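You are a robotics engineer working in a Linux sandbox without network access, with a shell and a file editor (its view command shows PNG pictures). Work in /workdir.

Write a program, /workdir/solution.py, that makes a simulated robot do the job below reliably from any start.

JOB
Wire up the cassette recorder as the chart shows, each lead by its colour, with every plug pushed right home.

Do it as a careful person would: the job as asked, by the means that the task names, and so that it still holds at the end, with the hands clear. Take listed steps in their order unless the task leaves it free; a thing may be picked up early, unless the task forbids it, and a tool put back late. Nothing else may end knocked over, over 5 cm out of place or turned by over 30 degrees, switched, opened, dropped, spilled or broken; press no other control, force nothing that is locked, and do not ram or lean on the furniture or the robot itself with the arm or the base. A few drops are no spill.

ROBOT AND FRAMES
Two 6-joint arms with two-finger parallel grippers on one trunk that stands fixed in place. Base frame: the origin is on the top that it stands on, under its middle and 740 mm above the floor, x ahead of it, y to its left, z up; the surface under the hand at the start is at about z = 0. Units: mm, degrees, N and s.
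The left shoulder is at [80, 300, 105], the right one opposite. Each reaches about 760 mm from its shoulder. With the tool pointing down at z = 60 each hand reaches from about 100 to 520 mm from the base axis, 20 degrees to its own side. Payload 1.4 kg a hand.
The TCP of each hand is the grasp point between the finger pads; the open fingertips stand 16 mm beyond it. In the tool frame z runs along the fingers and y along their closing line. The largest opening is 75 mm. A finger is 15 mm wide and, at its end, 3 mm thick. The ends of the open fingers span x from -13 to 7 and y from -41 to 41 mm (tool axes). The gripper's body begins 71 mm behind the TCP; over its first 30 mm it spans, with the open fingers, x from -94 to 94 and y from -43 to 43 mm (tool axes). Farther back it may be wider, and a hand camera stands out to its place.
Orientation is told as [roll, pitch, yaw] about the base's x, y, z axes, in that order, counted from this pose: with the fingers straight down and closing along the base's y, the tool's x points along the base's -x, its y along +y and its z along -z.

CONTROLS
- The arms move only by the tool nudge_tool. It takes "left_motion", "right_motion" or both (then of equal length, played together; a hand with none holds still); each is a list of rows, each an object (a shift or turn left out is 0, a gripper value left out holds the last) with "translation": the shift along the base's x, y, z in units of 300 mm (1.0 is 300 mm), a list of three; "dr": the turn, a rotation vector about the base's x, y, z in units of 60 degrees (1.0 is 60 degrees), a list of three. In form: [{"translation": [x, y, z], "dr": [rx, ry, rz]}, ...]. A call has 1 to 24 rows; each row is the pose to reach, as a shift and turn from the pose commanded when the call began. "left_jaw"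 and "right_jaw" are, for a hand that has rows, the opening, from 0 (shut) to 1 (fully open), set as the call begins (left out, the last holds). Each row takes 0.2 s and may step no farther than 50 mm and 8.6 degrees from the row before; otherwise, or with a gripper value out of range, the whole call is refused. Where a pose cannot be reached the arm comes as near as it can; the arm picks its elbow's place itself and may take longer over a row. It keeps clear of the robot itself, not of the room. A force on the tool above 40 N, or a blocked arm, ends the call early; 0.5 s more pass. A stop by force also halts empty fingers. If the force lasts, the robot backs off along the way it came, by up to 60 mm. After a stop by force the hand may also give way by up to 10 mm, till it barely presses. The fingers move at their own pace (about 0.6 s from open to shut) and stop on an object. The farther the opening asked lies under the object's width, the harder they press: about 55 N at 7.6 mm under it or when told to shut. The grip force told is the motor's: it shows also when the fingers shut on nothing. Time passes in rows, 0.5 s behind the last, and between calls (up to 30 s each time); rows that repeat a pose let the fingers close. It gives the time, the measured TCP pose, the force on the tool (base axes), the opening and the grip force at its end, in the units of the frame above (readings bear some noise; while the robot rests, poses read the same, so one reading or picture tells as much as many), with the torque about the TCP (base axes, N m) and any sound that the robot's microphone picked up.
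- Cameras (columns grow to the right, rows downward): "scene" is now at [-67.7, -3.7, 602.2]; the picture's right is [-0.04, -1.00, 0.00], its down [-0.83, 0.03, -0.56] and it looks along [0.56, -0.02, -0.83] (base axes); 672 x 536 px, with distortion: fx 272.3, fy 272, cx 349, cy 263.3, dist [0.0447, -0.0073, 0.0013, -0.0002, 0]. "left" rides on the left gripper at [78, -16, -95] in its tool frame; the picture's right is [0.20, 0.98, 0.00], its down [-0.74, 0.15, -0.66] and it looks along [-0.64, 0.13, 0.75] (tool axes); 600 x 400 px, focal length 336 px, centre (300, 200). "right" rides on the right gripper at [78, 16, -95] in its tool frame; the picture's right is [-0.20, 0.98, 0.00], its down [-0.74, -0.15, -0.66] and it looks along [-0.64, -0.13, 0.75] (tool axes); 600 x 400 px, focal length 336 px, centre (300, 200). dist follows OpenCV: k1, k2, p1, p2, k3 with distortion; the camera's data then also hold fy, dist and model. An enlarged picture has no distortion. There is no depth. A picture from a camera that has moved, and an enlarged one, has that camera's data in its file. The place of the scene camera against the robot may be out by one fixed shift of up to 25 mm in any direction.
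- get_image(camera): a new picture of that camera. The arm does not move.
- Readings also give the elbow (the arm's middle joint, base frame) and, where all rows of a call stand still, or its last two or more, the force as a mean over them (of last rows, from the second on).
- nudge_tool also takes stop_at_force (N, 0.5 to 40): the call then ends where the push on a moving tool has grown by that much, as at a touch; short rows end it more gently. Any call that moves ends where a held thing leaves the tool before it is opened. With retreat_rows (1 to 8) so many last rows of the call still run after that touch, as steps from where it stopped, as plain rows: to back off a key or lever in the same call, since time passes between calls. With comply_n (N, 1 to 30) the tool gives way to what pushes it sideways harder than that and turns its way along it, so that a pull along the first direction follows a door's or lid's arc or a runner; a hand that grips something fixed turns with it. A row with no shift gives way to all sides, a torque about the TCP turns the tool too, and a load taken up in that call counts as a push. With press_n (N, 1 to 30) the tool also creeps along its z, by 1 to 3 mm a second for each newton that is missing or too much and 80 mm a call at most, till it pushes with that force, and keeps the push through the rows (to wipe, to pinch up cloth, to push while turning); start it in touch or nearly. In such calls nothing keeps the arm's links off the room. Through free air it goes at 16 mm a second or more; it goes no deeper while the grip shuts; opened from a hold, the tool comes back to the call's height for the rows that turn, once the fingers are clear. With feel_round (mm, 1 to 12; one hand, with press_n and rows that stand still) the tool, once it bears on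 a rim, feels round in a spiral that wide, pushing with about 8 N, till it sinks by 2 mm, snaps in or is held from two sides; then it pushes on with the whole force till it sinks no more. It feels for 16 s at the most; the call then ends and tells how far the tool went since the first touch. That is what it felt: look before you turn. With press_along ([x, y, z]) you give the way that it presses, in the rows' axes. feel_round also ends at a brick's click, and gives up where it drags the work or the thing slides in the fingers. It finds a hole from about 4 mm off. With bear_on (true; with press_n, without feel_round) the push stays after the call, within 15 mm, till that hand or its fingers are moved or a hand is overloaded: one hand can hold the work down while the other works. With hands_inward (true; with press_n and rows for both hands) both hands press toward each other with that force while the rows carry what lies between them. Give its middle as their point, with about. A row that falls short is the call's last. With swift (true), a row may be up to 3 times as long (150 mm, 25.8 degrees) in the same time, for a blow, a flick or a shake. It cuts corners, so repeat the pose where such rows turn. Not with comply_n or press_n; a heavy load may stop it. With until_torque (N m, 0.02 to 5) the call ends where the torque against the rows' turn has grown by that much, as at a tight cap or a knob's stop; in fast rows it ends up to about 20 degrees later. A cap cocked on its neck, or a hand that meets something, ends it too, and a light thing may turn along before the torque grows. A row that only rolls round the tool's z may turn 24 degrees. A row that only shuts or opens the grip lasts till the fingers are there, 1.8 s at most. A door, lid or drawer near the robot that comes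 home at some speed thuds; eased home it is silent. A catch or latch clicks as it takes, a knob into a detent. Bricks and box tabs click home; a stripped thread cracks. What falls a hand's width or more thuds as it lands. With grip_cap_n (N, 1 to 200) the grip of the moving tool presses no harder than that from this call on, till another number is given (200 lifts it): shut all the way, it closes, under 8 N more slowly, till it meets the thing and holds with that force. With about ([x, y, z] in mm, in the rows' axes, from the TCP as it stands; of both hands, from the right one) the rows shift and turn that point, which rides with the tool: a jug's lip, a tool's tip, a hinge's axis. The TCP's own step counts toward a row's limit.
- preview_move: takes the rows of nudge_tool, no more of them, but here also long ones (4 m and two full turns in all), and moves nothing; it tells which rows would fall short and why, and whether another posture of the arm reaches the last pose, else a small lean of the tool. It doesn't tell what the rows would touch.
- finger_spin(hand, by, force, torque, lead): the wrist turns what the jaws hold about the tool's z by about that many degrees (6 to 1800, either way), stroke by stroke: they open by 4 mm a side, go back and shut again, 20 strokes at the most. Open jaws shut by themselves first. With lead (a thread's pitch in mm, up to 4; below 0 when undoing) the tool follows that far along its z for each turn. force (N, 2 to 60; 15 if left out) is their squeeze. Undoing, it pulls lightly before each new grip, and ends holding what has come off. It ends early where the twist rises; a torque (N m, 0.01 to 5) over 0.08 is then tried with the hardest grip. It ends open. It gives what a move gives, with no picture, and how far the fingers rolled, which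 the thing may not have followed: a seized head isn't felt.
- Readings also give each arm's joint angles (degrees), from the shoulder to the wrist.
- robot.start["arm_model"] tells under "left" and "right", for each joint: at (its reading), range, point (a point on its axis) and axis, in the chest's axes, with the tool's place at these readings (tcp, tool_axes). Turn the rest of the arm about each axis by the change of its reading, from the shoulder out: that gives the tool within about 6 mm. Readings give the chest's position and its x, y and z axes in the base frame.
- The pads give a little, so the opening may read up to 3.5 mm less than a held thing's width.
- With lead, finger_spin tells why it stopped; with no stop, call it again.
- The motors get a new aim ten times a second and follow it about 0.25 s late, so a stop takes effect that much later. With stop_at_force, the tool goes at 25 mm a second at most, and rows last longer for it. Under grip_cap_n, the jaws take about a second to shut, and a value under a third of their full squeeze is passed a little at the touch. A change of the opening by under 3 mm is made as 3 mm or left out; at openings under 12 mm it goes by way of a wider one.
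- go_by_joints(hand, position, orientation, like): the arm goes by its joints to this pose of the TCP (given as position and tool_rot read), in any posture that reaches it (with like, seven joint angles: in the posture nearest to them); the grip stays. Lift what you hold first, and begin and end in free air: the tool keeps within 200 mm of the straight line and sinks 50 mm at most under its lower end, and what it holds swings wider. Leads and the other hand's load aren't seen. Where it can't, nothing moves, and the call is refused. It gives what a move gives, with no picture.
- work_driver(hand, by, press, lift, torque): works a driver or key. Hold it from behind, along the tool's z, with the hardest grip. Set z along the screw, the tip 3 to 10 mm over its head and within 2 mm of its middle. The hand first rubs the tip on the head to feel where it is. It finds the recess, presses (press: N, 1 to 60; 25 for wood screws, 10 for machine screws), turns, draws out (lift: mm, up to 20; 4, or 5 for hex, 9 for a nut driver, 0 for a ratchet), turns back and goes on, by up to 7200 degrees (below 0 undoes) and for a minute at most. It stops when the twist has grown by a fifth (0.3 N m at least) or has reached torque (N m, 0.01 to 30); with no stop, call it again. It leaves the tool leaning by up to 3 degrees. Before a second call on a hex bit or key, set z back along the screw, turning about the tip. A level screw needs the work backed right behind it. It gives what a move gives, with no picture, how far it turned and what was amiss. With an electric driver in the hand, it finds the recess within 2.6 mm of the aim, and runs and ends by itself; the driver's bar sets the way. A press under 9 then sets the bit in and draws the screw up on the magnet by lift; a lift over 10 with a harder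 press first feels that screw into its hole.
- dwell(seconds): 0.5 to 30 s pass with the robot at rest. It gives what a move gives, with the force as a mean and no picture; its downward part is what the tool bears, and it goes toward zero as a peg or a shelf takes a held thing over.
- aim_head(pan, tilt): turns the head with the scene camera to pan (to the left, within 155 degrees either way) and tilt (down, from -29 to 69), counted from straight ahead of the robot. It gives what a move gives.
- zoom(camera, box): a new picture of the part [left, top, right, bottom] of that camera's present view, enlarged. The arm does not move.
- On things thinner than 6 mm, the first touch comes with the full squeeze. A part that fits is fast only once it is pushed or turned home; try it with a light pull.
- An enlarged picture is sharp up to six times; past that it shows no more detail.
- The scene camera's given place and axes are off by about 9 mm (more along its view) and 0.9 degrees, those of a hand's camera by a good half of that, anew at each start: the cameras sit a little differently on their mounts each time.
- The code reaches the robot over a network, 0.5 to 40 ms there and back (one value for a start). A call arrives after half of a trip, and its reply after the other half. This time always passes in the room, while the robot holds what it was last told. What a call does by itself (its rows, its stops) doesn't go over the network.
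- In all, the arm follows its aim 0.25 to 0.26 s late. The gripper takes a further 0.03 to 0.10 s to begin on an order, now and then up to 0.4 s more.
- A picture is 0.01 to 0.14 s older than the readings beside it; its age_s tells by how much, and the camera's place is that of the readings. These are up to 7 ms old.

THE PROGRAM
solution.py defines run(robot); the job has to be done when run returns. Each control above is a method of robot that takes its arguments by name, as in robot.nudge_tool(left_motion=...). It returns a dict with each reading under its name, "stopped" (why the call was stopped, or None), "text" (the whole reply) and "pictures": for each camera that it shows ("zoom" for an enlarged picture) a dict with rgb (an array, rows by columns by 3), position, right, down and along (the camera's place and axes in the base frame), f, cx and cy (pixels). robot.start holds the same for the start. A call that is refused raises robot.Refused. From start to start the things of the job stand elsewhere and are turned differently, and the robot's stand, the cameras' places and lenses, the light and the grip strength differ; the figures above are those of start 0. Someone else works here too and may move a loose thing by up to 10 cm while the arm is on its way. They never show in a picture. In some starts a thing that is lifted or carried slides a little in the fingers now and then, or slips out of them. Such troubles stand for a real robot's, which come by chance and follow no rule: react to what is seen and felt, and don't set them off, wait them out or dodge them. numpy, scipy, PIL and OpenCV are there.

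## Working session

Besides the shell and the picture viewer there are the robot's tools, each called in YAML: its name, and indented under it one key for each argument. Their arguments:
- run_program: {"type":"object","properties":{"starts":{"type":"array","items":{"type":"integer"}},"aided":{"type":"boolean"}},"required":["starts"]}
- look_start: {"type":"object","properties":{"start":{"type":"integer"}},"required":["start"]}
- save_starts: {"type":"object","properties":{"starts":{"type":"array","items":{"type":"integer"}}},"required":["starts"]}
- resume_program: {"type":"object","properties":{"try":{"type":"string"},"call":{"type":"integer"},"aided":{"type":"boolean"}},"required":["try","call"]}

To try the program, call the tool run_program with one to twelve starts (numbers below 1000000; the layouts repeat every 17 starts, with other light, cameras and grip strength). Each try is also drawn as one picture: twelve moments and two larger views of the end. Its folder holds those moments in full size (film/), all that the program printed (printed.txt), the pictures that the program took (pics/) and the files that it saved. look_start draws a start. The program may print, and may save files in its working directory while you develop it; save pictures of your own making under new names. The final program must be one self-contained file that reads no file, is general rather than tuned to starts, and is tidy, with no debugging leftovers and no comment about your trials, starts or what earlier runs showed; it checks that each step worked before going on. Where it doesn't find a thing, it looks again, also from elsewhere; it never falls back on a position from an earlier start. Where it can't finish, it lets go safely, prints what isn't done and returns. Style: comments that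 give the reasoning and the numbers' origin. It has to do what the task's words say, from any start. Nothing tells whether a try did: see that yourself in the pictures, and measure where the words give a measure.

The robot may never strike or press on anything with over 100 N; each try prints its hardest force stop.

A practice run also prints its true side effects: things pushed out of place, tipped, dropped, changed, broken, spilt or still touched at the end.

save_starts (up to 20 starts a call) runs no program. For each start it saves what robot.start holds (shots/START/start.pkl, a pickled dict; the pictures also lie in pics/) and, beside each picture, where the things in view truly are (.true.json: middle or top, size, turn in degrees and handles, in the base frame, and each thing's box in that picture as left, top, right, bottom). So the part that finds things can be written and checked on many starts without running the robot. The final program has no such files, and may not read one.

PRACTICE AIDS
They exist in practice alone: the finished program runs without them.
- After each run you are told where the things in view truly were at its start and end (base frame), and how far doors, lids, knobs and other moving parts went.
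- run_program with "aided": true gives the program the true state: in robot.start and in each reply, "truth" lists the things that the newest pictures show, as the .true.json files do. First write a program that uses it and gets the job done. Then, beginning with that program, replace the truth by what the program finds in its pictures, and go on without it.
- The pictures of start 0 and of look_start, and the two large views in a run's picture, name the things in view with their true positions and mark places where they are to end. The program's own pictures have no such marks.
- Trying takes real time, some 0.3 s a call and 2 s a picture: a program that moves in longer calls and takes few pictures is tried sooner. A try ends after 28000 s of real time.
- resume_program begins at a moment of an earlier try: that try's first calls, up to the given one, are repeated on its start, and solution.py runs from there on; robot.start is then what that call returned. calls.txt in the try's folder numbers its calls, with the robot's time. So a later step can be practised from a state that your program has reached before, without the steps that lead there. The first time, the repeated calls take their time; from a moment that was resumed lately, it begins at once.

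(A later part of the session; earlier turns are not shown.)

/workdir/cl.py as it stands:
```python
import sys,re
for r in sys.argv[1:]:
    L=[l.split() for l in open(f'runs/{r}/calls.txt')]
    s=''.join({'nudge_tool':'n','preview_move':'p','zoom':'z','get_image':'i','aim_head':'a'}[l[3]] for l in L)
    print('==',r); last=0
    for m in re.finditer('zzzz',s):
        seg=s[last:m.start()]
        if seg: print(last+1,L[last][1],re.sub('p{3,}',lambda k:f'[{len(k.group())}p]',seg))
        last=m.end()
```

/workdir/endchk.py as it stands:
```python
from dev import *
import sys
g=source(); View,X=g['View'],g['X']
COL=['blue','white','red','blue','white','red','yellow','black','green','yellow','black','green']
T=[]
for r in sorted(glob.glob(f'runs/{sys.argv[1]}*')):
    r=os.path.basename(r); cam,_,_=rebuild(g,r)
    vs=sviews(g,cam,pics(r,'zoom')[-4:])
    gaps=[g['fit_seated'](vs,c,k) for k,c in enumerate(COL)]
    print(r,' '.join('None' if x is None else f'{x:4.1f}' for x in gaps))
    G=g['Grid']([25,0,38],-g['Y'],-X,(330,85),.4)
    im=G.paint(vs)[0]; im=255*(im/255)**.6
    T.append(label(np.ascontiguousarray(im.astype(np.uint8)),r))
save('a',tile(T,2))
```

```bash
cd /workdir && python3 cl.py $(cd runs; ls -d 040_*) | cut -c1-150
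```

```text
== 040_start2046
1 0.1 znpnznpnai
15 9.4 zzzpnninpnpnninpn
36 27.6 pnnininnnnpnnninzininininnnininnpnnpn
77 83.3 [3p]nnininnnnpnnninzinininnninininininnpnnpn
124 140.6 pnnininnnnnpnnpn
144 169.6 pnnininnnninnnininnpnnpn
172 206.9 [8p]nnininnnnpnnnnnnpnnpn
205 241.2 pnnininnnnpnnninzinininnnininnpnnpn
244 288.3 pnnininnnnpnnninzinininnnininnpnnpn
283 336.9 pnnininnnnpnnninzinininnninininnpnnpn
324 387.9 pnnininnnpnnnpnnninzinininnninininnpnnpn
368 444.9 pnnininnnnpnnninzininininnnininnpnnpn
409 495.1 pnnininnnnpnnninzinininnnininnpnnpn
448 541.0 pnnininnnnpnnninzininininnnininnpnnpn
489 592.0 pnnininnnnpnnninzinininnnininnpnnpn
528 641.5 pnnininnnninnnininnpnnpn
556 672.9 [9p]nnininnnnpnnnnnnpnnpn
590 706.1 pnnininnnnpnnninzinininnnininnpnnpn
629 753.3 pnnininnnnpnnninzinininnnininnpnnpn
== 040_start2047
1 0.0 znpnznpnai
15 9.2 zzzpnninpnpnninpn
36 28.4 pnnininnnnpnnninzinininnnininnpnnpn
75 76.7 pnnininnnnpnnninzinininnnininnpnnpn
114 126.5 pnnininnnnpnnninzinininininnnininnpnnpn
157 185.5 [7p]nnininnnnpnnnnnn[4p]nnn[4p]nn[4p]npn
204 226.9 [7p]nnininnnnpnnnnnnpnnpn
236 263.0 ppnnininnnnpnnninzinininnzininininininnninininnpnnpn
292 337.4 [11p]nnininnnnpnnnnnnpnnpn
328 374.0 pnnininnnnpnnninzinininininnnininnpnnpn
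371 429.0 pnnininnnnpnnninzinininininnninininininnpnnpn
420 489.8 pnnininnnnpnnninzininininnnininnpnnpn
461 541.4 [8p]nnininnnnpnnnnnnpnnpn
494 575.0 pnnininnnnpnnninzinininnnininnpnnpn
533 623.2 pnnininnnpnnnpnnninzininininnzinininininnnininnpnnpn
589 697.0 pnnininnnnpnnninzinininnnininnpnnpn
628 745.5 [3p]nnininnnnpnnninzinininnnininnpnnpn
669 792.3 pnnininnnnpnnninzininininnnininnpnnpn
== 040_start2048
1 0.1 znpnznpnai
15 9.1 zzzpnninpnpnninpn
36 28.1 pnnininnnnpnnninzinininnzinininnznnppnnnnpnnpn
86 99.7 pnnininnnnpnnninzininininnnininnpnnpn
127 154.9 pnnininnnnpnnninzininininnnininnpnnpn
168 208.1 pnnininnnnpnnninzinininnnininnpnnpn
207 258.7 [8p]nnininnnnpnnnnnnpnnpn
240 293.8 pnnininnnpnnnpnnninzinininininnnininnpnnpn
286 356.3 pnnininnnpnnnpnnninzininininnninininnpnnpn
332 414.2 pnnininnnnpnnninzinininnnininnpnnpn
371 462.1 pnnininnnpnnnpnnninzininininnnininnpnnpn
415 521.5 [7p]nnininnnnpnnnnnnpnnpn
447 557.0 pnnininnnnpnnninzinininnninininnpnnpn
488 607.3 pnnininnnnpnnninzininininnnininnpnnpn
529 658.0 [6p]nnininnnnpnnnnnnpnnpn
560 695.0 pnnininnnpnnnpnnninzininininnzinininininnzinininininnnininnpnnpn
628 793.8 pnnininnnnpnnninzinininininnninininnpnnpn
673 848.7 [7p]nnininnnnpnnnnnnpnnpn
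705 882.6 [7p]nnininnnnpnnnnnnpnnpn
737 916.7 pnnininnnnpnnninzinininnnininnpnnpn
== 040_start2049
1 0.1 znpnznpnai
15 9.1 zzzpnninpnpnninpn
36 27.9 pnnininnnnpnnninzininininnnininnpnnpn
77 81.9 pnnininnnnpnnninzinininnnininnpnnpn
116 133.0 [10p]nnininnnnpnnnnnnpnnpn
151 169.2 [7p]nnininnnnpnnnnnnpnnpn
183 207.8 [13p]nnininnnnpnnnnnnpnnpn
221 241.4 pnnininnnnpnnninzinininnnininnpnnpn
260 287.9 pnnininnnnpnnninzinininnzinininnzinininininininnnininnpnnpn
323 371.8 pnnininnnnpnnninzininininnnininnpnnpn
364 422.4 pnnininnnnpnnninzininininnnininnpnnpn
405 474.4 pnnininnnnpnnninzininininnnininnpnnpn
446 526.6 pnnininnnnpnnninzininininininnnininnpnnpn
491 584.6 pnnininnnnppnnnnnppnnnnpnnpn
523 622.2 pnnininnnnpnnninzinininnnininnpnnpn
562 670.9 pnnininnnnpnnninzinininininnnininnpnnpn
605 723.4 pnnininnnnpnnninzininininininnninininnpnnpn
652 782.4 pnnininnnnpnnninzinininnnininnpnnpn
== 040_start2050
1 0.1 znpnznpnai
15 9.6 zzzpnninpnpnninpn
36 28.2 pnnininnnnpnnninznn[3p]nnnnpnnpn
71 74.3 pnnininnnnpnnninzinininininininnnininnpnnpn
118 138.5 [3p]nnininnnnpnnninzinininininnnininnpnnpn
163 195.9 pnnininnnnpnnninzinininnnininnpnnpn
202 245.5 pnnininnnnpnnninzinininininnnininnpnnpn
245 301.4 pnnininnnnpnnninzinininnninininnpnnpn
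286 352.8 pnnininnnnpnnninzinininnnininnpnnpn
325 399.6 pnnininnnnpnnninzininininnnininnpnnpn
366 453.3 pnnininnnnpnnninzininininnnininnpnnpn
407 503.1 pnnininnnninnnininnpnnpn
435 537.4 pnnininnnnpnnninzinininnnininnpnnpn
474 586.0 pnnininnnnpnnninzinininininnnininnpnnpn
517 641.0 pnnininnnnpnnninzinininininnnininnnpnnpn
561 693.0 pnnininnnnpnnninzinininnnininnpnnpn
== 040_start2051
1 0.1 znpnznpnai
15 9.8 zzzpnninpnpnninpn
36 29.4 pnnininnnnpnnninzininininnnininnpnnpn
77 85.8 pnnininnnnpnnninzininininininnnininnpnnpn
122 148.6 pnnininnnnpnnninzinininininnnininnpnnpn
165 207.9 ppnnininnnnpnnninzinininnninininnpnnpn
207 262.2 pnnininnnnpnnninzininininnnininnpnnpn
248 312.6 pnnininnnnpnnninzinininnnininnpnnpn
287 362.1 [15p]nnininnnnpnnnnnnpnnpn
327 399.1 pnnininnnpnnnpnnninzinininininnzininininnnininnpnnpn
383 476.4 pnnininnnnpnnninzininininnnininnnpnnpn
425 529.2 pnnininnnnpnnninzinininnzinininininininnnininnpnnpn
480 605.7 pnnininnnninnnininnpnnpn
508 638.7 pnnininnnnpnnninzininininnnininnpnnpn
549 689.1 [11p]nnininnnnpnnnnnnpnnpn
585 722.6 [9p]nnininnnnpnnnnnnpnnpn
619 755.1 pnnininnnnpnnninzinininnnininnpnnpn
658 800.1 [7p]nnininnnnpnnnnnnpnnpn
690 834.4 [7p]nnininnnnpnnnnnnpnnpn
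722 868.1 pnnininnnnpnnninzinininininnnininnpnnpn
== 040_start2052
1 0.1 znpnznpnai
15 9.7 zzzpnninpnpnninpn
36 28.8 pnnininnnnpnnninzinininininnnininnpnnpn
79 86.3 pnnininnnnpnnninzinininininnnininnpnnpn
122 140.2 pnnininnnnpnnninzinininnnininnpnnpn
161 190.6 pnnininnnnpnnninzininininnnininnpnnpn
202 243.8 pnnininnnnpnnninzininininnnininnpnnpn
243 295.9 pnnininnnnpnnninzinininininnnininnpnnpn
286 351.3 [8p]nnininnnnpnnnnnnpnnpn
319 386.6 pnnininnnnpnnninzinininnnininnpnnpn
358 434.0 pnnininnnnpnnninzininininnnininnpnnpn
399 487.2 pnnininnnnpnnninzinininnnininnpnnpn
438 537.2 ppnnininnnnpnnninzinininnnininnpnnpn
478 587.7 pnnininnnnpnnninzinininininnnininnpnnpn
521 642.6 pnnininnnnpnnninzinininnnininnpnnpn
== 040_start2053
1 0.1 znpnznpnai
15 9.2 zzzpnninpnpnninpn
36 27.8 pnnininnnnpnnninzinininnninininnpnnpn
77 82.6 [19p]nnininnnnpnnnnnnpnnpn
121 122.7 [5p]nnininnnnpnnnnnnpnnpn
151 159.4 pnnininnnpnnnpnnninzinininnnininnpnnpn
193 215.3 pnnininnnnpnnninzininininnnininnpnnpn
234 269.0 pnnininnnnpnnninzininininnninininnpnnpn
277 324.1 pnnininnnnpnnninzinininininnnininnpnnpn
320 378.5 pnnininnnnpnnninzininininininnnininnpnnpn
365 436.9 pnnininnnnpnnninzininininnninininnpnnpn
408 488.8 [8p]nnininnnnpnnnnnnpnnpn
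441 524.4 pnnininnnnpnnninzinininnnininnpnnpn
480 574.4 [8p]nnininnnnpnnnnnnpnnpn
513 611.1 pnnininnnpnnnpnnninzininininnnininnpnnpn
557 667.6 [7p]nnininnnnpnnnnnnpnnpn
589 703.1 pnnininnnpnnnpnnninnnppnnnnpnnpn
625 756.1 pnnininnnninnnininnpnnpn
653 788.5 pnnininnnninnnininnpnnpn
681 822.5 [7p]nnininnnnpnnnnnnpnnpn
713 857.2 [7p]nnininnnnpnnnnnnpnnpn
745 891.5 pnnininnnpnnnpnnninzinininnnininnpnnpn
787 946.3 [17p]nnininnnnpnnnnnnpnnpn
829 980.4 pnnininnnnpnnninzinininininnnininnpnnpn
872 1030.8 pnnininnnnpnnninzinininnnininnpnnpn
== 040_start2054
1 0.0 znpnznpnai
15 9.4 zzzpnninpnpnninpn
36 28.1 pnnininnnnpnnninzinininnnininnpnnpn
75 77.8 pnnininnnnpnnninzinininnninininnpnnpn
116 131.9 pnnininnnnpnnninzinininnnininnpnnpn
155 183.7 [5p]nnininnnnpnnnnnnpnnpn
185 219.9 pnnininnnnpnnninzinininnnininnpnnpn
224 270.1 pnnininnnnpnnninzinininininnninininininnpnnpn
273 333.3 ppnnininnnnpnnninzininininnninininnpnnpn
317 388.4 pnnininnnnpnnninzinininnninininnpnnpn
358 439.8 [8p]nnininnnnpnnnnnnpnnpn
391 473.6 [7p]nnininnnnpnnnnnnpnnpn
423 507.0 pnnininnnnpnnninzinininininnnininnpnnpn
466 561.0 pnnininnnnpnnninzinininnnininnpnnpn
505 609.5 [17p]nnininnnnpnnnnnnpnnpn
547 643.7 pnnininnnnpnnninzinininnnininnpnnpn
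586 690.9 pnnininnnnpnnninzinininnnininnpnnpn
625 736.9 pnnininnnnpnnninzinininininnnininnpnnpn
== 040_start2055
1 0.1 znpnznpnai
15 8.8 zzzpnninpnpnninpn
36 27.0 pnnininnnnpnnninzininininnnininnpnnpn
77 78.7 pnnininnnnpnnninzininininnnininnpnnpn
118 133.0 pnnininnnnpnnninzinininnnininnpnnpn
157 183.8 ppnnininnnnpnnninzininininnnininnpnnpn
199 237.7 pnnininnnnpnnninzininininnninininnpnnpn
242 289.9 pnnininnnpnnnpnnninzinininininnnininnpnnpn
288 348.7 pnnininnnnpnnninzininininnnininnpnnpn
329 398.6 pnnininnnnpnnninzinininnnininnpnnpn
368 447.2 pnnininnnnpnnninzininininnzinininnnininnpnnpn
417 508.1 pnnininnnnpnnninzinininnnininnpnnpn
456 551.7 pnnininnnnpnnninzinininnzinininnnininnpnnpn
503 611.2 pnnininnnnpnnninzininininnnininnpnnpn
== 040_start2056
1 0.1 znpnznpnai
15 9.1 zzzpnninpnpnninpn
36 27.6 pnnininnnnpnnninzinininininininnnininnpnnpn
83 89.4 pnnininnnnpnnninzininininnninininnpnnpn
126 145.8 [13p]nnininnnnpnnnnnnpnnpn
164 181.6 pnnininnnpnnnpnnninzininininnnininnpnnpn
208 239.7 pnnininnnnpnnninzininininnnininnpnnpn
249 293.9 ppnnininnnnpnnninzininininnzinininininnnininnpnnpn
303 366.1 pnnininnnnpnnninzinininnnininnpnnpn
342 414.2 [13p]nnininnnnpnnnnnnpnnpn
380 448.6 pnnininnnnpnnninzinininnnininnpnnpn
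419 493.6 pnnininnnnpnnninzinininininnnininnpnnpn
462 549.3 pnnininnnpnnnpnnninzinininininnnininnpnnpn
508 606.1 pnnininnnninnnininnpnnpn
536 639.2 pnnininnnnpnnninzininininnninininnpnnpn
579 691.8 pnnininnnnpnnninzininininnninininnpnnpn
622 744.0 pnnininnnnpnnninzinininnnininnpnnpn
== 040_start2057
1 0.1 znpnznpnai
15 9.2 zzzpnninpnpnninpn
36 27.5 pnnininnnnpnnninzininininnnininnpnnpn
77 81.8 pnnininnnnpnnninzinininnnininnpnnpn
116 133.6 pnnininnnnpnnninzinininnnininnpnnpn
155 185.6 ppnnininnnnpnnninzininininnnininnpnnpn
197 239.6 pnnininnnnpnnninzininininnnininnpnnpn
238 292.9 pnnininnnnpnnninzinininnnininnpnnpn
277 341.3 [8p]nnininnnnpnnnnnnpnnpn
310 374.4 pnnininnnnpnnninzinininnnininnpnnpn
349 421.3 pnnininnnnpnnninzininininnnininnpnnpn
390 471.5 [8p]nnininnnnpnnnnnnpnnpn
423 507.5 pnnininnnnpnnninzinininininnnininnpnnpn
466 564.6 [8p]nnininnnnpnnnnnnpnnpn
499 601.6 pnnininnnpnnnpnnninzinininnnininnpnnpn
541 655.5 pnnininnnnpnnninzininininnnininnpnnpn
582 706.6 pnnininnnnpnnninzininininnnininnpnnpn
```

run_program:
  starts: [2041,2042,2043,2044,2045]

```text
start 2041: the program ran to its end; ended at 846 s after 735 calls; force stops 0; side effects: none; picture: runs/041_start2041/film.png
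truly, at the start (base frame, mm): white lead middle [225.0, 105.0, 3.0]; white plug middle [314.0, 155.0, 6.0], turned -78.0 degrees; white plug middle [326.0, 97.0, 6.0], turned -78.0 degrees; red lead middle [226.0, 17.0, 3.0]; red plug middle [327.0, 31.0, 6.0], turned -100.0 degrees; red plug middle [317.0, -28.0, 6.0], turned -100.0 degrees; blue lead middle [237.0, 246.0, 3.0]; blue plug middle [330.0, 287.0, 6.0], turned -83.0 degrees; blue plug middle [337.0, 227.0, 6.0], turned -83.0 degrees; green lead middle [163.0, -349.0, 3.0]; green plug middle [243.0, -285.0, 6.0], turned -69.0 degrees; green plug middle [265.0, -341.0, 6.0], turned -69.0 degrees; yellow lead middle [191.0, -115.0, 3.0]; yellow plug middle [286.0, -78.0, 6.0], turned -86.0 degrees; yellow plug middle [290.0, -138.0, 6.0], turned -86.0 degrees; black lead middle [249.0, -262.0, 3.0]
truly, at the end (base frame, mm): white lead middle [304.0, 97.0, 20.0]; white plug middle [393.0, 174.0, 38.0], turned -90.0 degrees; white plug middle [393.0, 19.0, 38.0], turned -90.0 degrees; red lead middle [303.0, 51.0, 21.0]; red plug middle [393.0, 126.0, 38.0], turned -90.0 degrees; red plug middle [393.0, -25.0, 38.0], turned -90.0 degrees; blue lead middle [308.0, 157.0, 25.0]; blue plug middle [393.0, 250.0, 38.0], turned -90.0 degrees; blue plug middle [393.0, 63.0, 38.0], turned -90.0 degrees; green lead middle [310.0, -256.0, 24.0]; green plug middle [393.0, -157.0, 38.0], turned -90.0 degrees; green plug middle [393.0, -354.0, 38.0], turned -91.0 degrees; yellow lead middle [302.0, -142.0, 22.0]; yellow plug middle [393.0, -69.0, 38.0], turned -90.0 degrees; yellow plug middle [393.0, -215.0, 38.0], turned -90.0 degrees; black lead middle [306.0, -197.0, 20.0]
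All six leads are plugged in and home.

start 2042: the program ran to its end; ended at 735 s after 602 calls; force stops 0; side effects: none; picture: runs/041_start2042/film.png
truly, at the start (base frame, mm): white lead middle [216.0, 208.0, 3.0]; white plug middle [305.0, 258.0, 6.0], turned -78.0 degrees; white plug middle [317.0, 199.0, 6.0], turned -78.0 degrees; red lead middle [222.0, 76.0, 3.0]; red plug middle [310.0, 129.0, 6.0], turned -76.0 degrees; red plug middle [324.0, 71.0, 6.0], turned -76.0 degrees; blue lead middle [212.0, 315.0, 3.0]; blue plug middle [293.0, 376.0, 6.0], turned -70.0 degrees; blue plug middle [313.0, 319.0, 6.0], turned -70.0 degrees; green lead middle [252.0, -248.0, 3.0]; green plug middle [338.0, -193.0, 6.0], turned -75.0 degrees; green plug middle [354.0, -251.0, 6.0], turned -75.0 degrees; yellow lead middle [221.0, -14.0, 3.0]; yellow plug middle [317.0, 22.0, 6.0], turned -87.0 degrees; yellow plug middle [321.0, -38.0, 6.0], turned -87.0 degrees; black lead middle [149.0, -58.0, 4.0]
truly, at the end (base frame, mm): white lead middle [304.0, 196.0, 20.0]; white plug middle [393.0, 274.0, 38.0], turned -90.0 degrees; white plug middle [393.0, 119.0, 38.0], turned -90.0 degrees; red lead middle [303.0, 151.0, 21.0]; red plug middle [393.0, 226.0, 38.0], turned -90.0 degrees; red plug middle [393.0, 75.0, 38.0], turned -90.0 degrees; blue lead middle [308.0, 257.0, 25.0]; blue plug middle [393.0, 350.0, 38.0], turned -90.0 degrees; blue plug middle [393.0, 163.0, 38.0], turned -90.0 degrees; green lead middle [310.0, -155.0, 25.0]; green plug middle [393.0, -57.0, 38.0], turned -90.0 degrees; green plug middle [393.0, -254.0, 38.0], turned -90.0 degrees; yellow lead middle [303.0, -41.0, 20.0]; yellow plug middle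 [393.0, 31.0, 38.0], turned -90.0 degrees; yellow plug middle [393.0, -115.0, 38.0], turned -91.0 degrees; black lead middle [305.0, -96.0, 22.0]
All six leads are plugged in and home.

start 2043: the program ran to its end; ended at 692 s after 583 calls; force stops 0; side effects: none; picture: runs/041_start2043/film.png
truly, at the start (base frame, mm): white lead middle [168.0, 211.0, 3.0]; white plug middle [269.0, 224.0, 6.0], turned -100.0 degrees; white plug middle [259.0, 165.0, 6.0], turned -100.0 degrees; red lead middle [210.0, 83.0, 3.0]; red plug middle [305.0, 120.0, 6.0], turned -86.0 degrees; red plug middle [309.0, 61.0, 6.0], turned -86.0 degrees; blue lead middle [187.0, 322.0, 3.0]; blue plug middle [283.0, 355.0, 6.0], turned -88.0 degrees; blue plug middle [285.0, 295.0, 6.0], turned -88.0 degrees; green lead middle [196.0, -233.0, 3.0]; green plug middle [297.0, -219.0, 6.0], turned -99.0 degrees; green plug middle [288.0, -278.0, 6.0], turned -99.0 degrees; yellow lead middle [215.0, -3.0, 3.0]; yellow plug middle [315.0, 20.0, 6.0], turned -94.0 degrees; yellow plug middle [310.0, -40.0, 6.0], turned -94.0 degrees; black lead middle [235.0, -121.0, 3.0]
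truly, at the end (base frame, mm): white lead middle [304.0, 196.0, 20.0]; white plug middle [393.0, 274.0, 38.0], turned -90.0 degrees; white plug middle [393.0, 119.0, 38.0], turned -90.0 degrees; red lead middle [303.0, 151.0, 21.0]; red plug middle [393.0, 226.0, 38.0], turned -90.0 degrees; red plug middle [393.0, 75.0, 38.0], turned -90.0 degrees; blue lead middle [308.0, 257.0, 25.0]; blue plug middle [393.0, 350.0, 38.0], turned -90.0 degrees; blue plug middle [393.0, 163.0, 38.0], turned -90.0 degrees; green lead middle [310.0, -156.0, 25.0]; green plug middle [393.0, -57.0, 38.0], turned -91.0 degrees; green plug middle [393.0, -254.0, 38.0], turned -90.0 degrees; yellow lead middle [303.0, -42.0, 20.0]; yellow plug middle [393.0, 31.0, 38.0], turned -90.0 degrees; yellow plug middle [393.0, -115.0, 38.0], turned -90.0 degrees; black lead middle [306.0, -97.0, 20.0]
All six leads are plugged in and home.

start 2044: the program ran to its end; ended at 705 s after 592 calls; force stops 0; side effects: none; picture: runs/041_start2044/film.png
truly, at the start (base frame, mm): white lead middle [169.0, 125.0, 3.0]; white plug middle [270.0, 140.0, 6.0], turned -99.0 degrees; white plug middle [261.0, 81.0, 6.0], turned -99.0 degrees; red lead middle [159.0, 29.0, 3.0]; red plug middle [261.0, 40.0, 6.0], turned -101.0 degrees; red plug middle [249.0, -19.0, 6.0], turned -101.0 degrees; blue lead middle [183.0, 243.0, 3.0]; blue plug middle [285.0, 243.0, 6.0], turned -108.0 degrees; blue plug middle [267.0, 185.0, 6.0], turned -108.0 degrees; green lead middle [206.0, -335.0, 3.0]; green plug middle [303.0, -305.0, 6.0], turned -90.0 degrees; green plug middle [303.0, -365.0, 6.0], turned -90.0 degrees; yellow lead middle [151.0, -121.0, 3.0]; yellow plug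 middle [239.0, -69.0, 6.0], turned -77.0 degrees; yellow plug middle [253.0, -127.0, 6.0], turned -77.0 degrees; black lead middle [208.0, -194.0, 3.0]
truly, at the end (base frame, mm): white lead middle [254.0, 97.0, 20.0]; white plug middle [343.0, 174.0, 38.0], turned -90.0 degrees; white plug middle [343.0, 19.0, 38.0], turned -91.0 degrees; red lead middle [253.0, 51.0, 21.0]; red plug middle [343.0, 126.0, 38.0], turned -90.0 degrees; red plug middle [343.0, -25.0, 38.0], turned -91.0 degrees; blue lead middle [258.0, 156.0, 25.0]; blue plug middle [343.0, 250.0, 38.0], turned -90.0 degrees; blue plug middle [343.0, 63.0, 38.0], turned -90.0 degrees; green lead middle [260.0, -254.0, 25.0]; green plug middle [343.0, -157.0, 38.0], turned -90.0 degrees; green plug middle [343.0, -354.0, 38.0], turned -90.0 degrees; yellow lead middle [253.0, -142.0, 20.0]; yellow plug middle [343.0, -69.0, 38.0], turned -90.0 degrees; yellow plug middle [343.0, -215.0, 38.0], turned -90.0 degrees; black lead middle [256.0, -196.0, 19.0]
All six leads are plugged in and home.

start 2045: the program ran to its end; ended at 708 s after 578 calls; force stops 0; side effects: none; picture: runs/041_start2045/film.png
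truly, at the start (base frame, mm): white lead middle [166.0, 111.0, 4.0]; white plug middle [270.0, 127.0, 6.0], turned -99.0 degrees; white plug middle [250.0, 49.0, 7.0], turned -109.0 degrees; red lead middle [233.0, 46.0, 3.0]; red plug middle [333.0, 64.0, 6.0], turned -102.0 degrees; red plug middle [327.0, 4.0, 6.0], turned -96.0 degrees; blue lead middle [228.0, 268.0, 3.0]; blue plug middle [325.0, 298.0, 6.0], turned -90.0 degrees; blue plug middle [325.0, 238.0, 6.0], turned -90.0 degrees; green lead middle [241.0, -330.0, 3.0]; green plug middle [339.0, -302.0, 6.0], turned -92.0 degrees; green plug middle [338.0, -362.0, 6.0], turned -92.0 degrees; yellow lead middle [220.0, -69.0, 3.0]; yellow plug middle [319.0, -44.0, 6.0], turned -93.0 degrees; yellow plug middle [316.0, -104.0, 6.0], turned -93.0 degrees; black lead middle [203.0, -226.0, 3.0]
truly, at the end (base frame, mm): white lead middle [304.0, 96.0, 21.0]; white plug middle [393.0, 174.0, 38.0], turned -90.0 degrees; white plug middle [393.0, 19.0, 38.0], turned -91.0 degrees; red lead middle [303.0, 51.0, 20.0]; red plug middle [393.0, 126.0, 38.0], turned -90.0 degrees; red plug middle [393.0, -25.0, 38.0], turned -91.0 degrees; blue lead middle [308.0, 157.0, 24.0]; blue plug middle [393.0, 250.0, 38.0], turned -90.0 degrees; blue plug middle [393.0, 63.0, 38.0], turned -90.0 degrees; green lead middle [310.0, -256.0, 25.0]; green plug middle [393.0, -157.0, 38.0], turned -90.0 degrees; green plug middle [393.0, -354.0, 38.0], turned -90.0 degrees; yellow lead middle [303.0, -142.0, 20.0]; yellow plug middle [393.0, -69.0, 38.0], turned -90.0 degrees; yellow plug middle [393.0, -215.0, 38.0], turned -91.0 degrees; black lead middle [306.0, -196.0, 20.0]
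All six leads are plugged in and home.
```

```bash
cd /workdir && python3 endchk.py 041 2>&1 | tail; python3 cl.py $(cd runs; ls -d 041_*) | cut -c1-150; ls runs/040_start2049/pics | head -8; ls runs/040_start2049/pics | wc -l
```

```text
041_start2041 -0.2 -0.0 -0.4 -0.6 -0.2 -0.5  0.1  0.3 -0.7  0.2 -0.5 -0.4
041_start2042 -0.3 -0.1 -0.3 -0.0  0.0 -0.6  0.0  0.4 -0.8  0.3 -0.2 -0.8
041_start2043 -0.2 -0.0 -0.3 -0.7 -0.0 -0.6 -0.4  0.3 -0.4  0.0 -0.6 -0.5
041_start2044 -0.4 -0.1 -0.3 -0.3  0.2 -0.4  0.0  0.5 -0.5  0.0 -0.2 -0.4
041_start2045 -0.4  0.2 -0.1 -0.6  0.1 -0.6 -0.2  0.1 -0.6  0.1 -0.1 -0.6
== 041_start2041
1 0.0 znpnznpnai
15 9.1 zzzpnninpnpnninpn
36 27.1 pnnininnnnpnnninzinininnnininnpnnpn
75 76.9 ppnnininnnnpnnninzinininininnnininnpnnpn
119 132.9 pnnininnnnpnnninzininininininnnininnpnnpn
164 188.1 [7p]nnininnnnpnnnnnnpnnpn
196 223.2 pnnininnnnpnnninzinininininnnininnpnnpn
239 278.7 pnnininnnnpnnninzinininnnininnpnnpn
278 325.3 pnnininnnnpnnninzinininnnininnpnnpn
317 374.9 pnnininnnnpnnninzinininnninininnpnnpn
358 424.5 [10p]nnininnnnpnnnnnnpnnpn
393 457.6 [9p]nnininnnnpnnnnnnpnnpn
427 490.8 pnnininnnpnnnpnnninzininininnnininnpnnpn
471 546.7 [17p]nnininnnnpnnnnnnpnnpn
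513 581.1 pnnininnnninnnininnpnnpn
541 614.6 pnnininnnnpnnninzinininnnininnpnnpn
580 659.2 pnnininnnnpnnninzinininininnnininnpnnpn
623 712.1 pnnininnnnpnnninzinininnnininnpnnpn
662 756.9 pnnininnnpnnnpnnninzinininininnnininnpnnpn
708 815.7 pnnininnnninnnininnpnnpn
== 041_start2042
1 0.1 znpnznpnai
15 9.1 zzzpnninpnpnninpn
36 27.6 pnnininnn[3p]nnnpnnninzininininininnnininnpnnpn
86 92.9 pnnininnnnpnnninzininininnnininnpnnpn
127 145.7 [3p]nnininnnnpnnninzinininininnnininnpnnpn
172 201.4 pnnininnnnpnnninzinininininnnininnpnnpn
215 256.8 [8p]nnininnnnpnnnnnnpnnpn
248 293.1 pnnininnnninnnininnpnnpn
276 328.6 pnnininnnnpnnninzinininnnininnpnnpn
315 377.3 pnnininnnnpnnninzininininnnininnpnnpn
356 429.3 pnnininnnpnnnpnnninzinininnninininnpnnpn
400 487.5 pnnininnnnpnnninzinininnnininnpnnpn
439 535.3 pnnininnnnpnnninzinininnnininnpnnpn
478 581.9 pnnininnnnpnnninzininininnninininnpnnpn
521 635.4 pnnininnnnpnnninzininininnnininnpnnpn
562 687.2 pnnininnnnpnnninzininininnnininnpnnpn
== 041_start2043
1 0.0 znpnznpnai
15 8.6 zzzpnninpnpnninpn
36 26.2 pnnininnnnpnnninzinininininnnininnpnnpn
79 78.8 pnnininnnnpnnninzinininnninininnpnnpn
120 129.5 pnnininnnnpnnninzinininininnninininnpnnpn
165 185.7 ppnnininnnnpnnninzinininnninininnpnnpn
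207 236.7 pnnininnnnpnnninzininininnnininnpnnpn
248 287.9 pnnininnnnpnnninzininininnnininnpnnpn
289 338.4 [8p]nnininnnnpnnnnnnpnnpn
322 370.3 pnnininnnnpnnninzinininnnininnpnnpn
361 418.4 pnnininnnnpnnninzinininnnininnpnnpn
400 467.1 pnnininnnnpnnninzinininininnnininnpnnpn
443 516.8 pnnininnnnpnnninzininininnnininnpnnpn
484 564.3 pnnininnnnpnnninzinininininnnininnpnnpn
527 619.4 pnnininnnnpnnninzinininininnzinininininnninininnpnnpn
== 041_start2044
1 0.0 znpnznpnai
15 9.3 zzzpnninpnpnninpn
36 27.6 pnnininnnnpnnninzinininininnninininnpnnpn
81 83.9 pnnininnnnpnnninzininininnnininnpnnpn
122 137.1 pnnininnnnpnnninzinininininnnininnpnnpn
165 192.2 pnnininnnnpnnninzinininnnininnpnnpn
204 241.3 pnnininnnnpnnninzinininininnnininnpnnpn
247 296.7 pnnininnnnpnnninzinininininnninininnpnnpn
292 355.6 ppnnininnnnpnnninzininininininnnininnpnnpn
338 414.8 pnnininnnpnnnpnnninzinininnnininnpnnpn
380 469.1 [14p]nnininnnnpnnnnnnpnnpn
419 503.4 pnnininnnnpnnninzinininininnnininnpnnpn
462 558.8 pnnininnnnpnnninzinininininnnininnpnnpn
505 611.2 pnnininnnn[11p]nnninzinininnnininnpnnpn
554 659.8 pnnininnnnpnnninzinininnnininnpnnpn
== 041_start2045
1 0.1 znpnznpnai
15 9.5 zzzpnninpnpnninpn
36 27.9 pnnininnnnpnnninzininininnnininnpnnpn
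77 83.2 [3p]nnininnnnpnnninzinininnzinininininnzinininnnininnpnnpn
138 164.1 pnnininnnnpnnninzininininnnininnpnnpn
179 212.6 pnnininnnnpnnninzininininnnininnpnnpn
220 262.1 pnnininnnnpnnninzinininininnnininnpnnpn
263 317.6 pnnininnnnpnnninzinininininnnininnpnnpn
306 372.9 pnnininnnnpnnninzinininnnininnpnnpn
345 422.8 [7p]nnininnnnpnnnnnnpnnpn
377 457.7 pnnininnnnpnnninzininininnnininnpnnpn
418 509.7 ppnnininnnnpnnninzinininininnnininnpnnpn
462 565.2 pnnininnnnpnnninzinininnnininnpnnpn
501 611.7 pnnininnnnpnnninzinininnnininnpnnpn
540 660.5 pnnininnnnpnnninzinininnnininnpnnpn
000_left.json
000_left.png
000_right.json
000_right.png
000_scene.json
000_scene.png
001_zoom.json
001_zoom.png
448
```

View /workdir/v/a.png

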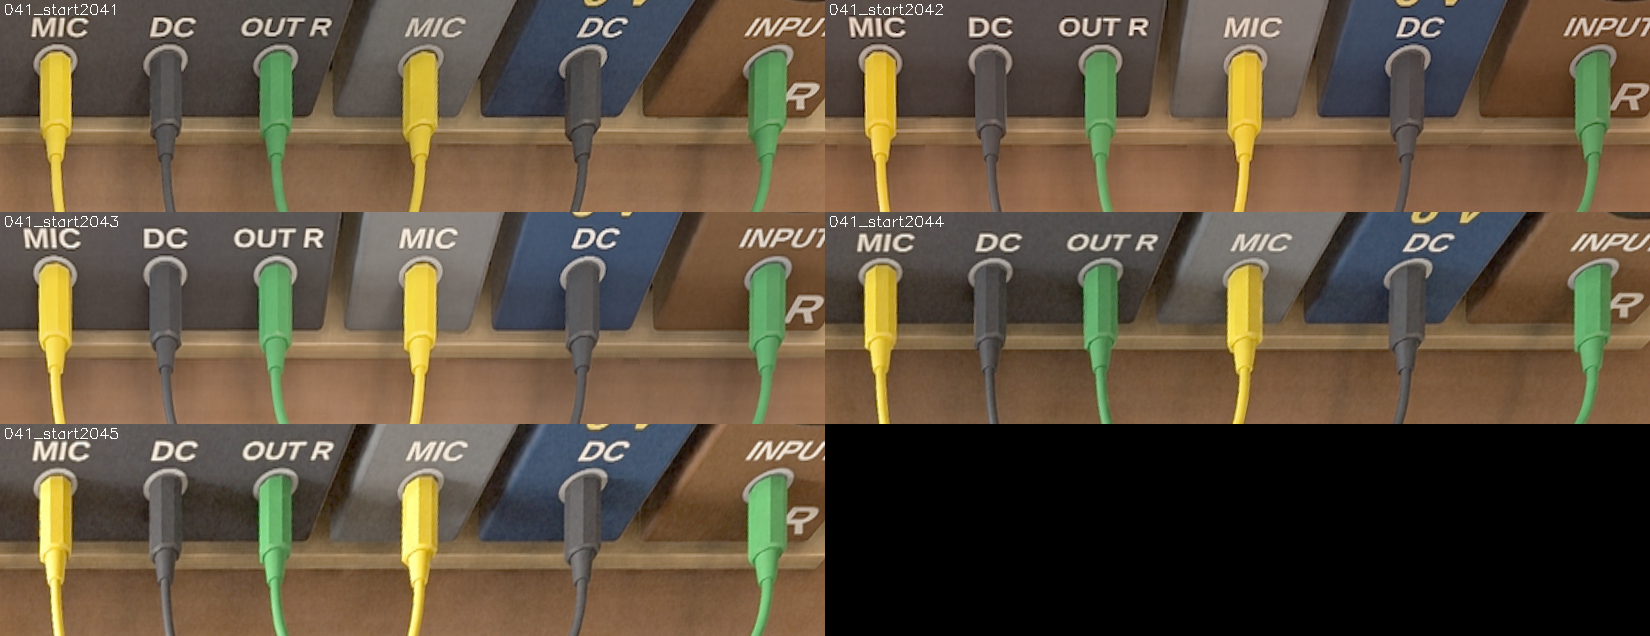

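```bash
cd /workdir && grep -n "^def \|^class \|    def " solution.py | sed -n 1,200p
```

```text
20:class GiveUp(Exception):
29:def turn(rotvec_deg):
33:def rotvec(matrix):
37:def heading(yaw):
41:def wrap(angle):
45:def unit(v):
49:class Pose:
52:    def __init__(self, R, p):
55:    def __call__(self, points):
58:    def __matmul__(self, other):
61:    def inv(self):
64:    def nudged(self, six):
69:class View:
72:    def __init__(self, rgb, f, centre, pose):
76:    def of(cls, picture):
83:    def at(self, pose):
86:    def project(self, points):
90:    def hit(self, pixels, axis, level):
96:    def margin(self, pixels):
102:def sample(image, pixels):
112:class Grid:
115:    def __init__(self, origin, across, down, size, step):
120:    def point(self, pixels):
123:    def pixel(self, points):
126:    def paint(self, views):
140:def grey(rgb):
144:def peak(score, row, col):
146:    def offset(a, b, c):
171:def round_template(look, step):
180:def find_round(image, grid, look, least):
191:def find_rack(views):
215:def refine_scene_pose(views, pose):
231:        def errors(six):
239:def pattern(image, step):
245:class Faces:
249:    def __init__(self, views):
267:    def _match(self, view, level, reach):
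288:    def locate(self, view, doubt):
304:            def errors(six):
326:def tint_gaps(rgb):
333:def likeness(rgb, colour):
344:def pin_size(colour):
349:def plug_edges(colour, eye, spacing):
387:class PlugFit:
390:    def __init__(self, view, colour, guess):
396:    def blur(self, mm):
402:    def score(self, pose, shifts=np.zeros((1, 3))):
416:    def polish(self, pose, moves):
420:        def cost(amounts):
429:def lying(x, y, yaw):
433:def plug_guesses(like, grid):
461:def middle(plug):
465:def yaw_of(plug):
469:def crop(view, point, half_width):
477:def best_crop(views, point):
481:def tipped(pitch):
488:def fit_lying(views, colour, guess, pitch=0):
500:def fit_seated(views, colour, socket):
524:def tool_axes(lean, yaw):
529:class Stopped(Exception):
533:class Arm:
536:    def __init__(self, robot, side):
544:    def take(self, reply):
551:    def chain(self, joints):
564:    def solve(self, pose):
576:    def rows(self, poses):
580:    def send(self, poses, jaw=None, **options):
601:    def reaches(self, poses):
609:    def line(start, end, step):
615:    def move(self, pose, step=30.0, jaw=None):
618:    def trembling(self, poses, sizes):
627:    def settle(self, pose, step=30.0, jaw=None):
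634:    def count_from_here(self):
643:    def creep(self, poses):
647:    def strained(self, pose, point, force):
666:def camera_offset(view, width):
676:    def scorer(gap):
679:        def score(shifts):
693:def behind_fingers(points, eye, width):
701:def fit_held(view, colour, guess):
714:    def scorer(width, weights):
719:        def score(shifts, pitch):
743:class Hand:
746:    def __init__(self, robot, side):
755:    def error(self, pose):
767:    def pose(self):
773:    def holding(self):
777:    def holding_body(self):
780:    def aim_for(self, pose):
785:    def reaches(self, poses):
788:    def go(self, pose, step=30.0, jaw=None):
791:    def settle(self, pose, step=30.0):
794:    def set_jaw(self, jaw, squeeze=200):
798:    def picture(self, box=None):
806:    def close_up(self, point, half_width):
811:    def calibrate(self):
820:    def sighted(self):
825:    def look(self):
832:    def held(self, colour, guess):
846:    def pushing(self, pose, point, force, way=X):
851:    def park(self, wider=0):
866:def zoom_box(camera, point, half_width):
875:def scene_zoom(robot, camera, point, half_width):
893:def read_chart(view):
917:def gripper_points(jaw):
929:def in_socket(socket, gap=0.0):
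933:def lead_points(one, other):
948:class Table:
951:    def __init__(self, views):
985:    def flattened(self, points):
988:    def find_loose(self, views, colour, sockets):
1011:    def trace(self, colour, pair):
1024:    def crossings(self):
1028:        def stretch(socket, length):
1044:    def clearance(self, tool, jaw, own=None):
1064:def cover(plug, points, slope=1.0):
1074:def tethered(socket, x, y):
1081:def dragged(socket, plug):
1089:def relaid(loose, socket, x, y):
1103:class Outlook:
1106:    def __init__(self, loose, leads):
1110:    def pose(self, socket, done):
1115:    def bow(self, pair, done):
1118:    def in_the_way(self, socket, pair, done=frozenset()):
1124:    def around(self, socket):
1127:    def cover(self, socket, done, pair, pair_done):
1130:    def covered(self, socket, done=frozenset()):
1134:    def risk(self, socket, done=frozenset()):
1141:    def total(self, order):
1144:    def orders(self):
1146:        def starting_with(socket, done):
1151:        def best(done):
1168:def raised(pose, height):
1172:def overhead(pose):
1176:def grip_at(along, lean, flip=0):
1183:def takings(plug, along, slip=0):
1196:class Job:
1197:    def __init__(self, robot):
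1209:    def prepare(self):
1249:    def survey(self):
1260:    def proud(self):
1266:    def work(self):
1274:    def undone(self):
1282:    def failures(self, socket, plug, only=None):
1287:    def hand_for(self, poses, hands=None, own=None, jaw=JAW):
1303:    def carrier(self, socket, plug):
1307:    def next_plug(self):
1343:    def free_spots(self, socket, plug, order, worst=np.inf, least_way=0):
1367:    def other_grips(self, socket, plug):
1373:        def hindered(along):
1383:    def move_aside(self, socket, order, worst):
1397:    def draw_back(self, socket):
1423:    def press_again(self, socket):
1434:    def attempt(self, action, hand, socket, plug, *details):
1457:    def let_go(self, hand):
1468:    def grasp(self, hand, pose, jaw=JAW, rise=0):
1493:    def flatten(self, hand, pose, rise):
1509:    def lift(self, hand, socket, plug, grip, height):
1513:        def hooking(slide):
1528:    def put_down(self, hand, socket, spot):
1536:    def lay_aside(self, hand, socket, plug):
1546:    def shift(self, hand, socket, plug, taken, grip, jaw, spot):
1554:    def drag(self, hand, socket, plug, start, end):
1562:    def connect(self, hand, socket, plug, taken, jaw):
1588:    def line_up(self, hand, held, pin, seat):
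1603:    def enter(self, hand, held, pin, seat):
1605:        def tool(depth):
1616:    def push_home(self, hand, held, pin, socket):
1631:    def pull_out(self, hand, held, pin, socket, gap):
1642:    def reseat(self, hand, socket, plug, pull):
1653:def run(robot):
```

```bash
cd /workdir && sed -n 1420,1662p solution.py
```

```text
                    return True
        return False

    def press_again(self, socket):
        """Press a proud plug; if that was tried, something is caught behind it, so take it out again."""
        plug = in_socket(socket, self.table.gaps[socket])
        hand = self.presses[socket] < 5 and self.hand_for([plug @ GRIP], own=socket)
        if hand:
            self.attempt(self.reseat, hand, socket, plug, self.presses[socket] % 2 == 1)
            self.presses[socket] += 1
        return bool(hand)

    # ------------------------------------------------------------ doing

    def attempt(self, action, hand, socket, plug, *details):
        """Do something with a plug, then let go and park the hand whatever came of it."""
        self.carried = None
        try:
            done = action(hand, socket, plug, *details)
        except Stopped:
            done = False
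        if not done:
            self.misses.append((COLOUR[socket], plug.p, action))
            hand.arm.aim = hand.arm.free  # pull against no cable any longer
        try:
            if self.carried and hand.holding:
                self.lay_aside(hand, socket, plug)
        except Stopped:
            pass
        for _ in range(3):
            try:
                self.let_go(hand)
                break
            except Stopped:
                pass
        hand.park()

    def let_go(self, hand):
        """Open and rise away from the devices.  At its near limit the arm can only rise going forward."""
        hand.set_jaw(JAW + 4)
        for ahead in (-6, 0, 10, 20):
            pose = hand.pose.nudged([ahead, 0, 0, 0, 0, 0])
            first = raised(pose, 8 if ahead > 0 else 30)
            if hand.reaches([first, overhead(pose)]):
                break
        hand.go(first, step=15)
        hand.go(overhead(pose), step=45)

    def grasp(self, hand, pose, jaw=JAW, rise=0):
        """Shut the fingers at that pose, on something that may lie higher by that rise.  Tells whether
        they hold anything."""
        hand.go(overhead(pose), step=45, jaw=jaw)
        seen = False
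        for height in (70, 30):
            hand.settle(raised(pose, height))
            seen = hand.look() or seen
        # Turned far aside, the camera doesn't see the devices, and the fingers may be 4 mm farther out.
        doubt = 0 if seen else 4
        hand.arm.settle(hand.aim_for(raised(pose, 16 + doubt)), jaw=jaw + 2 * doubt)
        height = 14 + doubt
        if rise:
            hand.arm.creep([hand.aim_for(raised(pose, z)) for z in np.linspace(height, rise - 1, 10)])
            if self.flatten(hand, pose, rise):
                return hand.holding
            hand.set_jaw(jaw)
            height = rise
        # Aiming 4 mm under the table lays the fingertips on it with a few newtons.
        depth = 4 + doubt if pose.p[2] < SOCKET_Z else 0
        hand.arm.creep([hand.aim_for(raised(pose, z)) for z in np.linspace(height, -depth, 10)])
        hand.set_jaw(0, squeeze=15)  # shut hard at once, the jaws can jolt the arm into a stop by force
        hand.set_jaw(0)
        return hand.holding

    def flatten(self, hand, pose, rise):
        """Take a tipped plug, which would be held askew: pinched lightly and pressed on the table, it
        turns flat.  Tells whether the fingers met it."""
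        hand.set_jaw(0, squeeze=PINCH)
        if hand.arm.width < 10:
            return False
        for most in (10, 5, 2):  # N; at its near limit the arm can't be strained as far
            path = [hand.pushing(raised(pose, z), 16 * Z, force, -Z) for z, force in
                    zip(np.linspace(rise, -rise, 16).clip(0), np.linspace(0, 16, 16).clip(0, most))]
            if hand.arm.reaches(hand.arm.trembling(path, 1.0)):
                break
        hand.arm.creep(path)
        hand.set_jaw(0)
        hand.arm.send([hand.pushing(pose, 16 * Z, force, -Z) for force in np.linspace(most, 0, 5)])
        return True

    def lift(self, hand, socket, plug, grip, height):
        """Raise a plug, but first slide it out from under any cable or plug that it would hook."""
        self.carried, around = grip, self.outlook.around(socket)

        def hooking(slide):
            x, y, _ = (plug.inv()(around) - slide).T
            gap = np.hypot(np.maximum(abs(x + 10) - 24, 0), y).min()  # from its axis, pin to relief
            return np.exp(-max(gap - 6, 0) / 6) + abs(slide[0]) / 150 + abs(slide[1]) / 80
        slides = np.array(list(itertools.product(range(-40, 31, 10), range(-30, 31, 10), [0])))
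        for slide in sorted(slides, key=hooking)[:25]:
            pose = Pose(plug.R, plug(slide)) @ grip
            clear = plug(slide)[0] < -44 and self.table.clearance(pose, JAW) > 3
            if clear and hand.reaches([pose, raised(pose, height)]):
                break
        else:
            pose = plug @ grip
        hand.go(raised(pose, 4), step=8)
        hand.go(raised(pose, height), step=12)

    def put_down(self, hand, socket, spot):
        pose = spot @ self.carried
        self.spots.append((socket, spot.p))
        hand.go(Pose(pose.R, [*pose.p[:2], hand.pose.p[2]]), step=20)
        hand.go(raised(pose, 16), step=10)
        hand.arm.creep([hand.aim_for(raised(pose, z)) for z in np.linspace(14, -1, 8)])
        self.carried = None

    def lay_aside(self, hand, socket, plug):
        """Lay a plug that could not be connected on a free spot, to be taken afresh."""
        tool = hand.pose
        hand.go(Pose(tool.R, [min(tool.p[0], -65), *tool.p[1:]]), step=10)
        hand.go(Pose(tool.R, [*hand.pose.p[:2], 70]), step=15)
        spots = self.free_spots(socket, plug, [socket])
        spots = (spot for spot in spots if self.hand_for([spot @ self.carried], [hand]))
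        spot = next(spots, lying(-75, tool.p[1], 0))
        self.put_down(hand, socket, spot)

    def shift(self, hand, socket, plug, taken, grip, jaw, spot):
        # Wider than the plug's corners, the fingers have pinched a cable along with it.
        if not self.grasp(hand, taken @ grip, jaw) or hand.arm.width > 13.5 + jaw - JAW:
            return False
        self.lift(hand, socket, taken, grip, 40)
        self.put_down(hand, socket, spot)
        return True

    def drag(self, hand, socket, plug, start, end):
        if not self.grasp(hand, start) or hand.arm.width > 6.5:  # more than one cable
            return False
        hand.set_jaw(0, squeeze=PINCH)  # a cable that is held fast slips before it pulls on a socket
        hand.go(raised(start, 4))
        hand.go(raised(end, 4), step=8)
        return True

    def connect(self, hand, socket, plug, taken, jaw):
        rise = tipped(self.table.pitches[socket])(-15 * X)[2]
        if not (self.grasp(hand, taken @ GRIP, jaw, rise) and hand.holding_body):
            return False
        # A plug with some way to go is carried over the cables that hang from the sockets.
        over, pin = 28 * (abs(plug.p[1] - SOCKET_Y[socket]) > 25), pin_size(COLOUR[socket])[0]
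        self.lift(hand, socket, taken, GRIP, SOCKET_Z - RADIUS + over)
        held = GRIP.inv()
        hand.go(raised(in_socket(socket, pin + 22), over) @ GRIP, step=20)
        hand.look()
        for offset in ((0, 0), (0, 0), (0, 1.5), (0, -1.5), (1.5, 0), (-1.5, 0)):
            hand.settle(in_socket(socket, pin + 11) @ held.inv(), step=15)
            held = hand.held(COLOUR[socket], GRIP.inv())
            if not held or self.table.clearance(in_socket(socket) @ held.inv(), 2 * RADIUS) < 2:
                return False  # the plug was taken badly or has slid in the fingers
            seat = Pose(np.eye(3), SOCKETS[socket] + [0, *offset])
            if not self.line_up(hand, held, pin, seat):
                return False
            if self.enter(hand, held, pin, seat):
                self.carried = None
                if self.push_home(hand, held, pin, socket) < pin - 5:
                    return True
                self.pull_out(hand, held, pin, socket, pin - 5)  # the pin bears on the hole's rim
                return False
        return False

    def line_up(self, hand, held, pin, seat):
        """Bring the pin's tip to 3 mm before the hole.  It fails where a cable holds the hand back."""
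        hand.look()
        for n, start in enumerate((-9, -4, -4, -4, -4)):
            hand.arm.creep([hand.aim_for(Pose(seat.R, seat.p + (depth - pin) * X) @ held.inv())
                            for depth in np.linspace(start, -3, 8)])
            if not hand.look():
                return False
            # The hole's chamfer mostly still guides a pin that is 2.5 mm out.
            if np.linalg.norm((hand.pose(held(pin * X)) - seat.p)[1:]) < 1.2 + 0.3 * n:
                return True
            if n % 2:  # friction's lag fades in a second pass; what lasts is a cable's pull
                hand.arm.count_from_here()
        return False

    def enter(self, hand, held, pin, seat):
        """Bring the pin into the hole with a few newtons.  Tells whether it went in."""
        def tool(depth):
            return Pose(seat.R, seat.p + (depth - pin) * X) @ held.inv()
        tip = held(pin * X)
        hand.arm.creep([hand.pushing(tool(depth), tip, max(depth, 0) / 2) for depth in np.linspace(-3, 7, 14)])
        reached = (hand.sighted() or hand.pose)(tip) - seat.p
        # A pin that bears on the front reads up to 1.2 mm deep, and one in the hole 2 mm or more.
        if reached[0] > 1.8 and np.linalg.norm(reached[1:]) < 2.5:
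            return True
        hand.arm.creep([hand.pushing(tool(depth), tip, min(depth, 0) / 5) for depth in np.linspace(5, -9, 10)])
        return False

    def push_home(self, hand, held, pin, socket):
        """Push harder step by step, till one step after the plug is seen home.  Gives the gap left."""
        home, tip = in_socket(socket) @ held.inv(), held(pin * X)
        force, gap = 4, pin
        while force < PUSH:
            was_home = gap < 1.5
            hand.arm.send([hand.pushing(home, tip, force + more) for more in (1, 2, 3, 4)])
            force += 4
            if force >= 16:
                gap = -(hand.sighted() or hand.pose)(held.p)[0]
            if was_home and not self.presses[socket] or -hand.arm.force[0] > 33:
                break
        hand.arm.send([hand.pushing(home, tip, eased) for eased in np.linspace(force, 2, 7)])
        return gap

    def pull_out(self, hand, held, pin, socket, gap):
        # With more than 11 N the wrist would spring down to the table as the plug comes free.
        gaps = np.r_[np.full(6, gap), np.linspace(gap, pin + 12, 12)]
        pulls = np.r_[np.linspace(2, 11, 6), np.linspace(11, 0, 12)]
        hand.arm.creep([hand.pushing(in_socket(socket, step) @ held.inv(), held(pin * X), -force)
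                        for step, force in zip(gaps, pulls)])
        if (hand.sighted() or hand.pose)(held.p)[0] < -pin:
            self.carried = GRIP
        else:
            hand.go(in_socket(socket, gap) @ held.inv(), step=5)

    def reseat(self, hand, socket, plug, pull):
        if not (self.grasp(hand, plug @ GRIP) and hand.holding_body and hand.look()):
            return False
        held, pin = hand.pose.inv() @ plug, pin_size(COLOUR[socket])[0]
        if pull:
            self.pull_out(hand, held, pin, socket, -plug.p[0])
        else:
            self.push_home(hand, held, pin, socket)
        return True


def run(robot):
    job, reasons = Job(robot), []
    try:
        job.work()
    except GiveUp as reason:
        reasons.append(str(reason))
    except (Stopped, robot.Refused):
        reasons.append("a move was stopped or refused")
    reasons += job.undone()
    print(f"Not finished: {'; '.join(reasons)}." if reasons else "All six leads are plugged in and home.")
```

```bash
cd /workdir && cat > ab.py <<'E'
import glob,cv2,numpy as np
cases=[('040_start2046',124,143),('040_start2048',48,85),('040_start2049',491,522),('040_start2050',36,70),('040_start2053',589,624)]
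rows=[]
for r,a,b in cases:
    L=[l.split() for l in open(f'runs/{r}/calls.txt')]
    P=sorted(f for f in glob.glob(f'runs/{r}/pics/*.png') if not f.split('/')[-1].startswith('000'))
    idx=[int(l[0]) for l in L if l[3] in('zoom','get_image')]
    print(r,len(P),len(idx))
    sel=[(c,f) for c,f in zip(idx,P) if a<=c<=b]
    hand=sel[:-4][-4:]
    ims=[]
    for c,f in hand:
        im=cv2.resize(cv2.imread(f),(450,300)); cv2.putText(im,f'{r[-4:]} call {c}',(4,16),0,.55,(0,255,255),2); ims.append(im)
    while len(ims)<4: ims.append(np.zeros((300,450,3),np.uint8))
    rows.append(np.hstack(ims))
cv2.imwrite('v/b.png',np.vstack(rows))
E
python3 ab.py
```

```text
040_start2046 216 216
040_start2048 243 243
040_start2049 221 221
040_start2050 204 204
040_start2053 259 259
```

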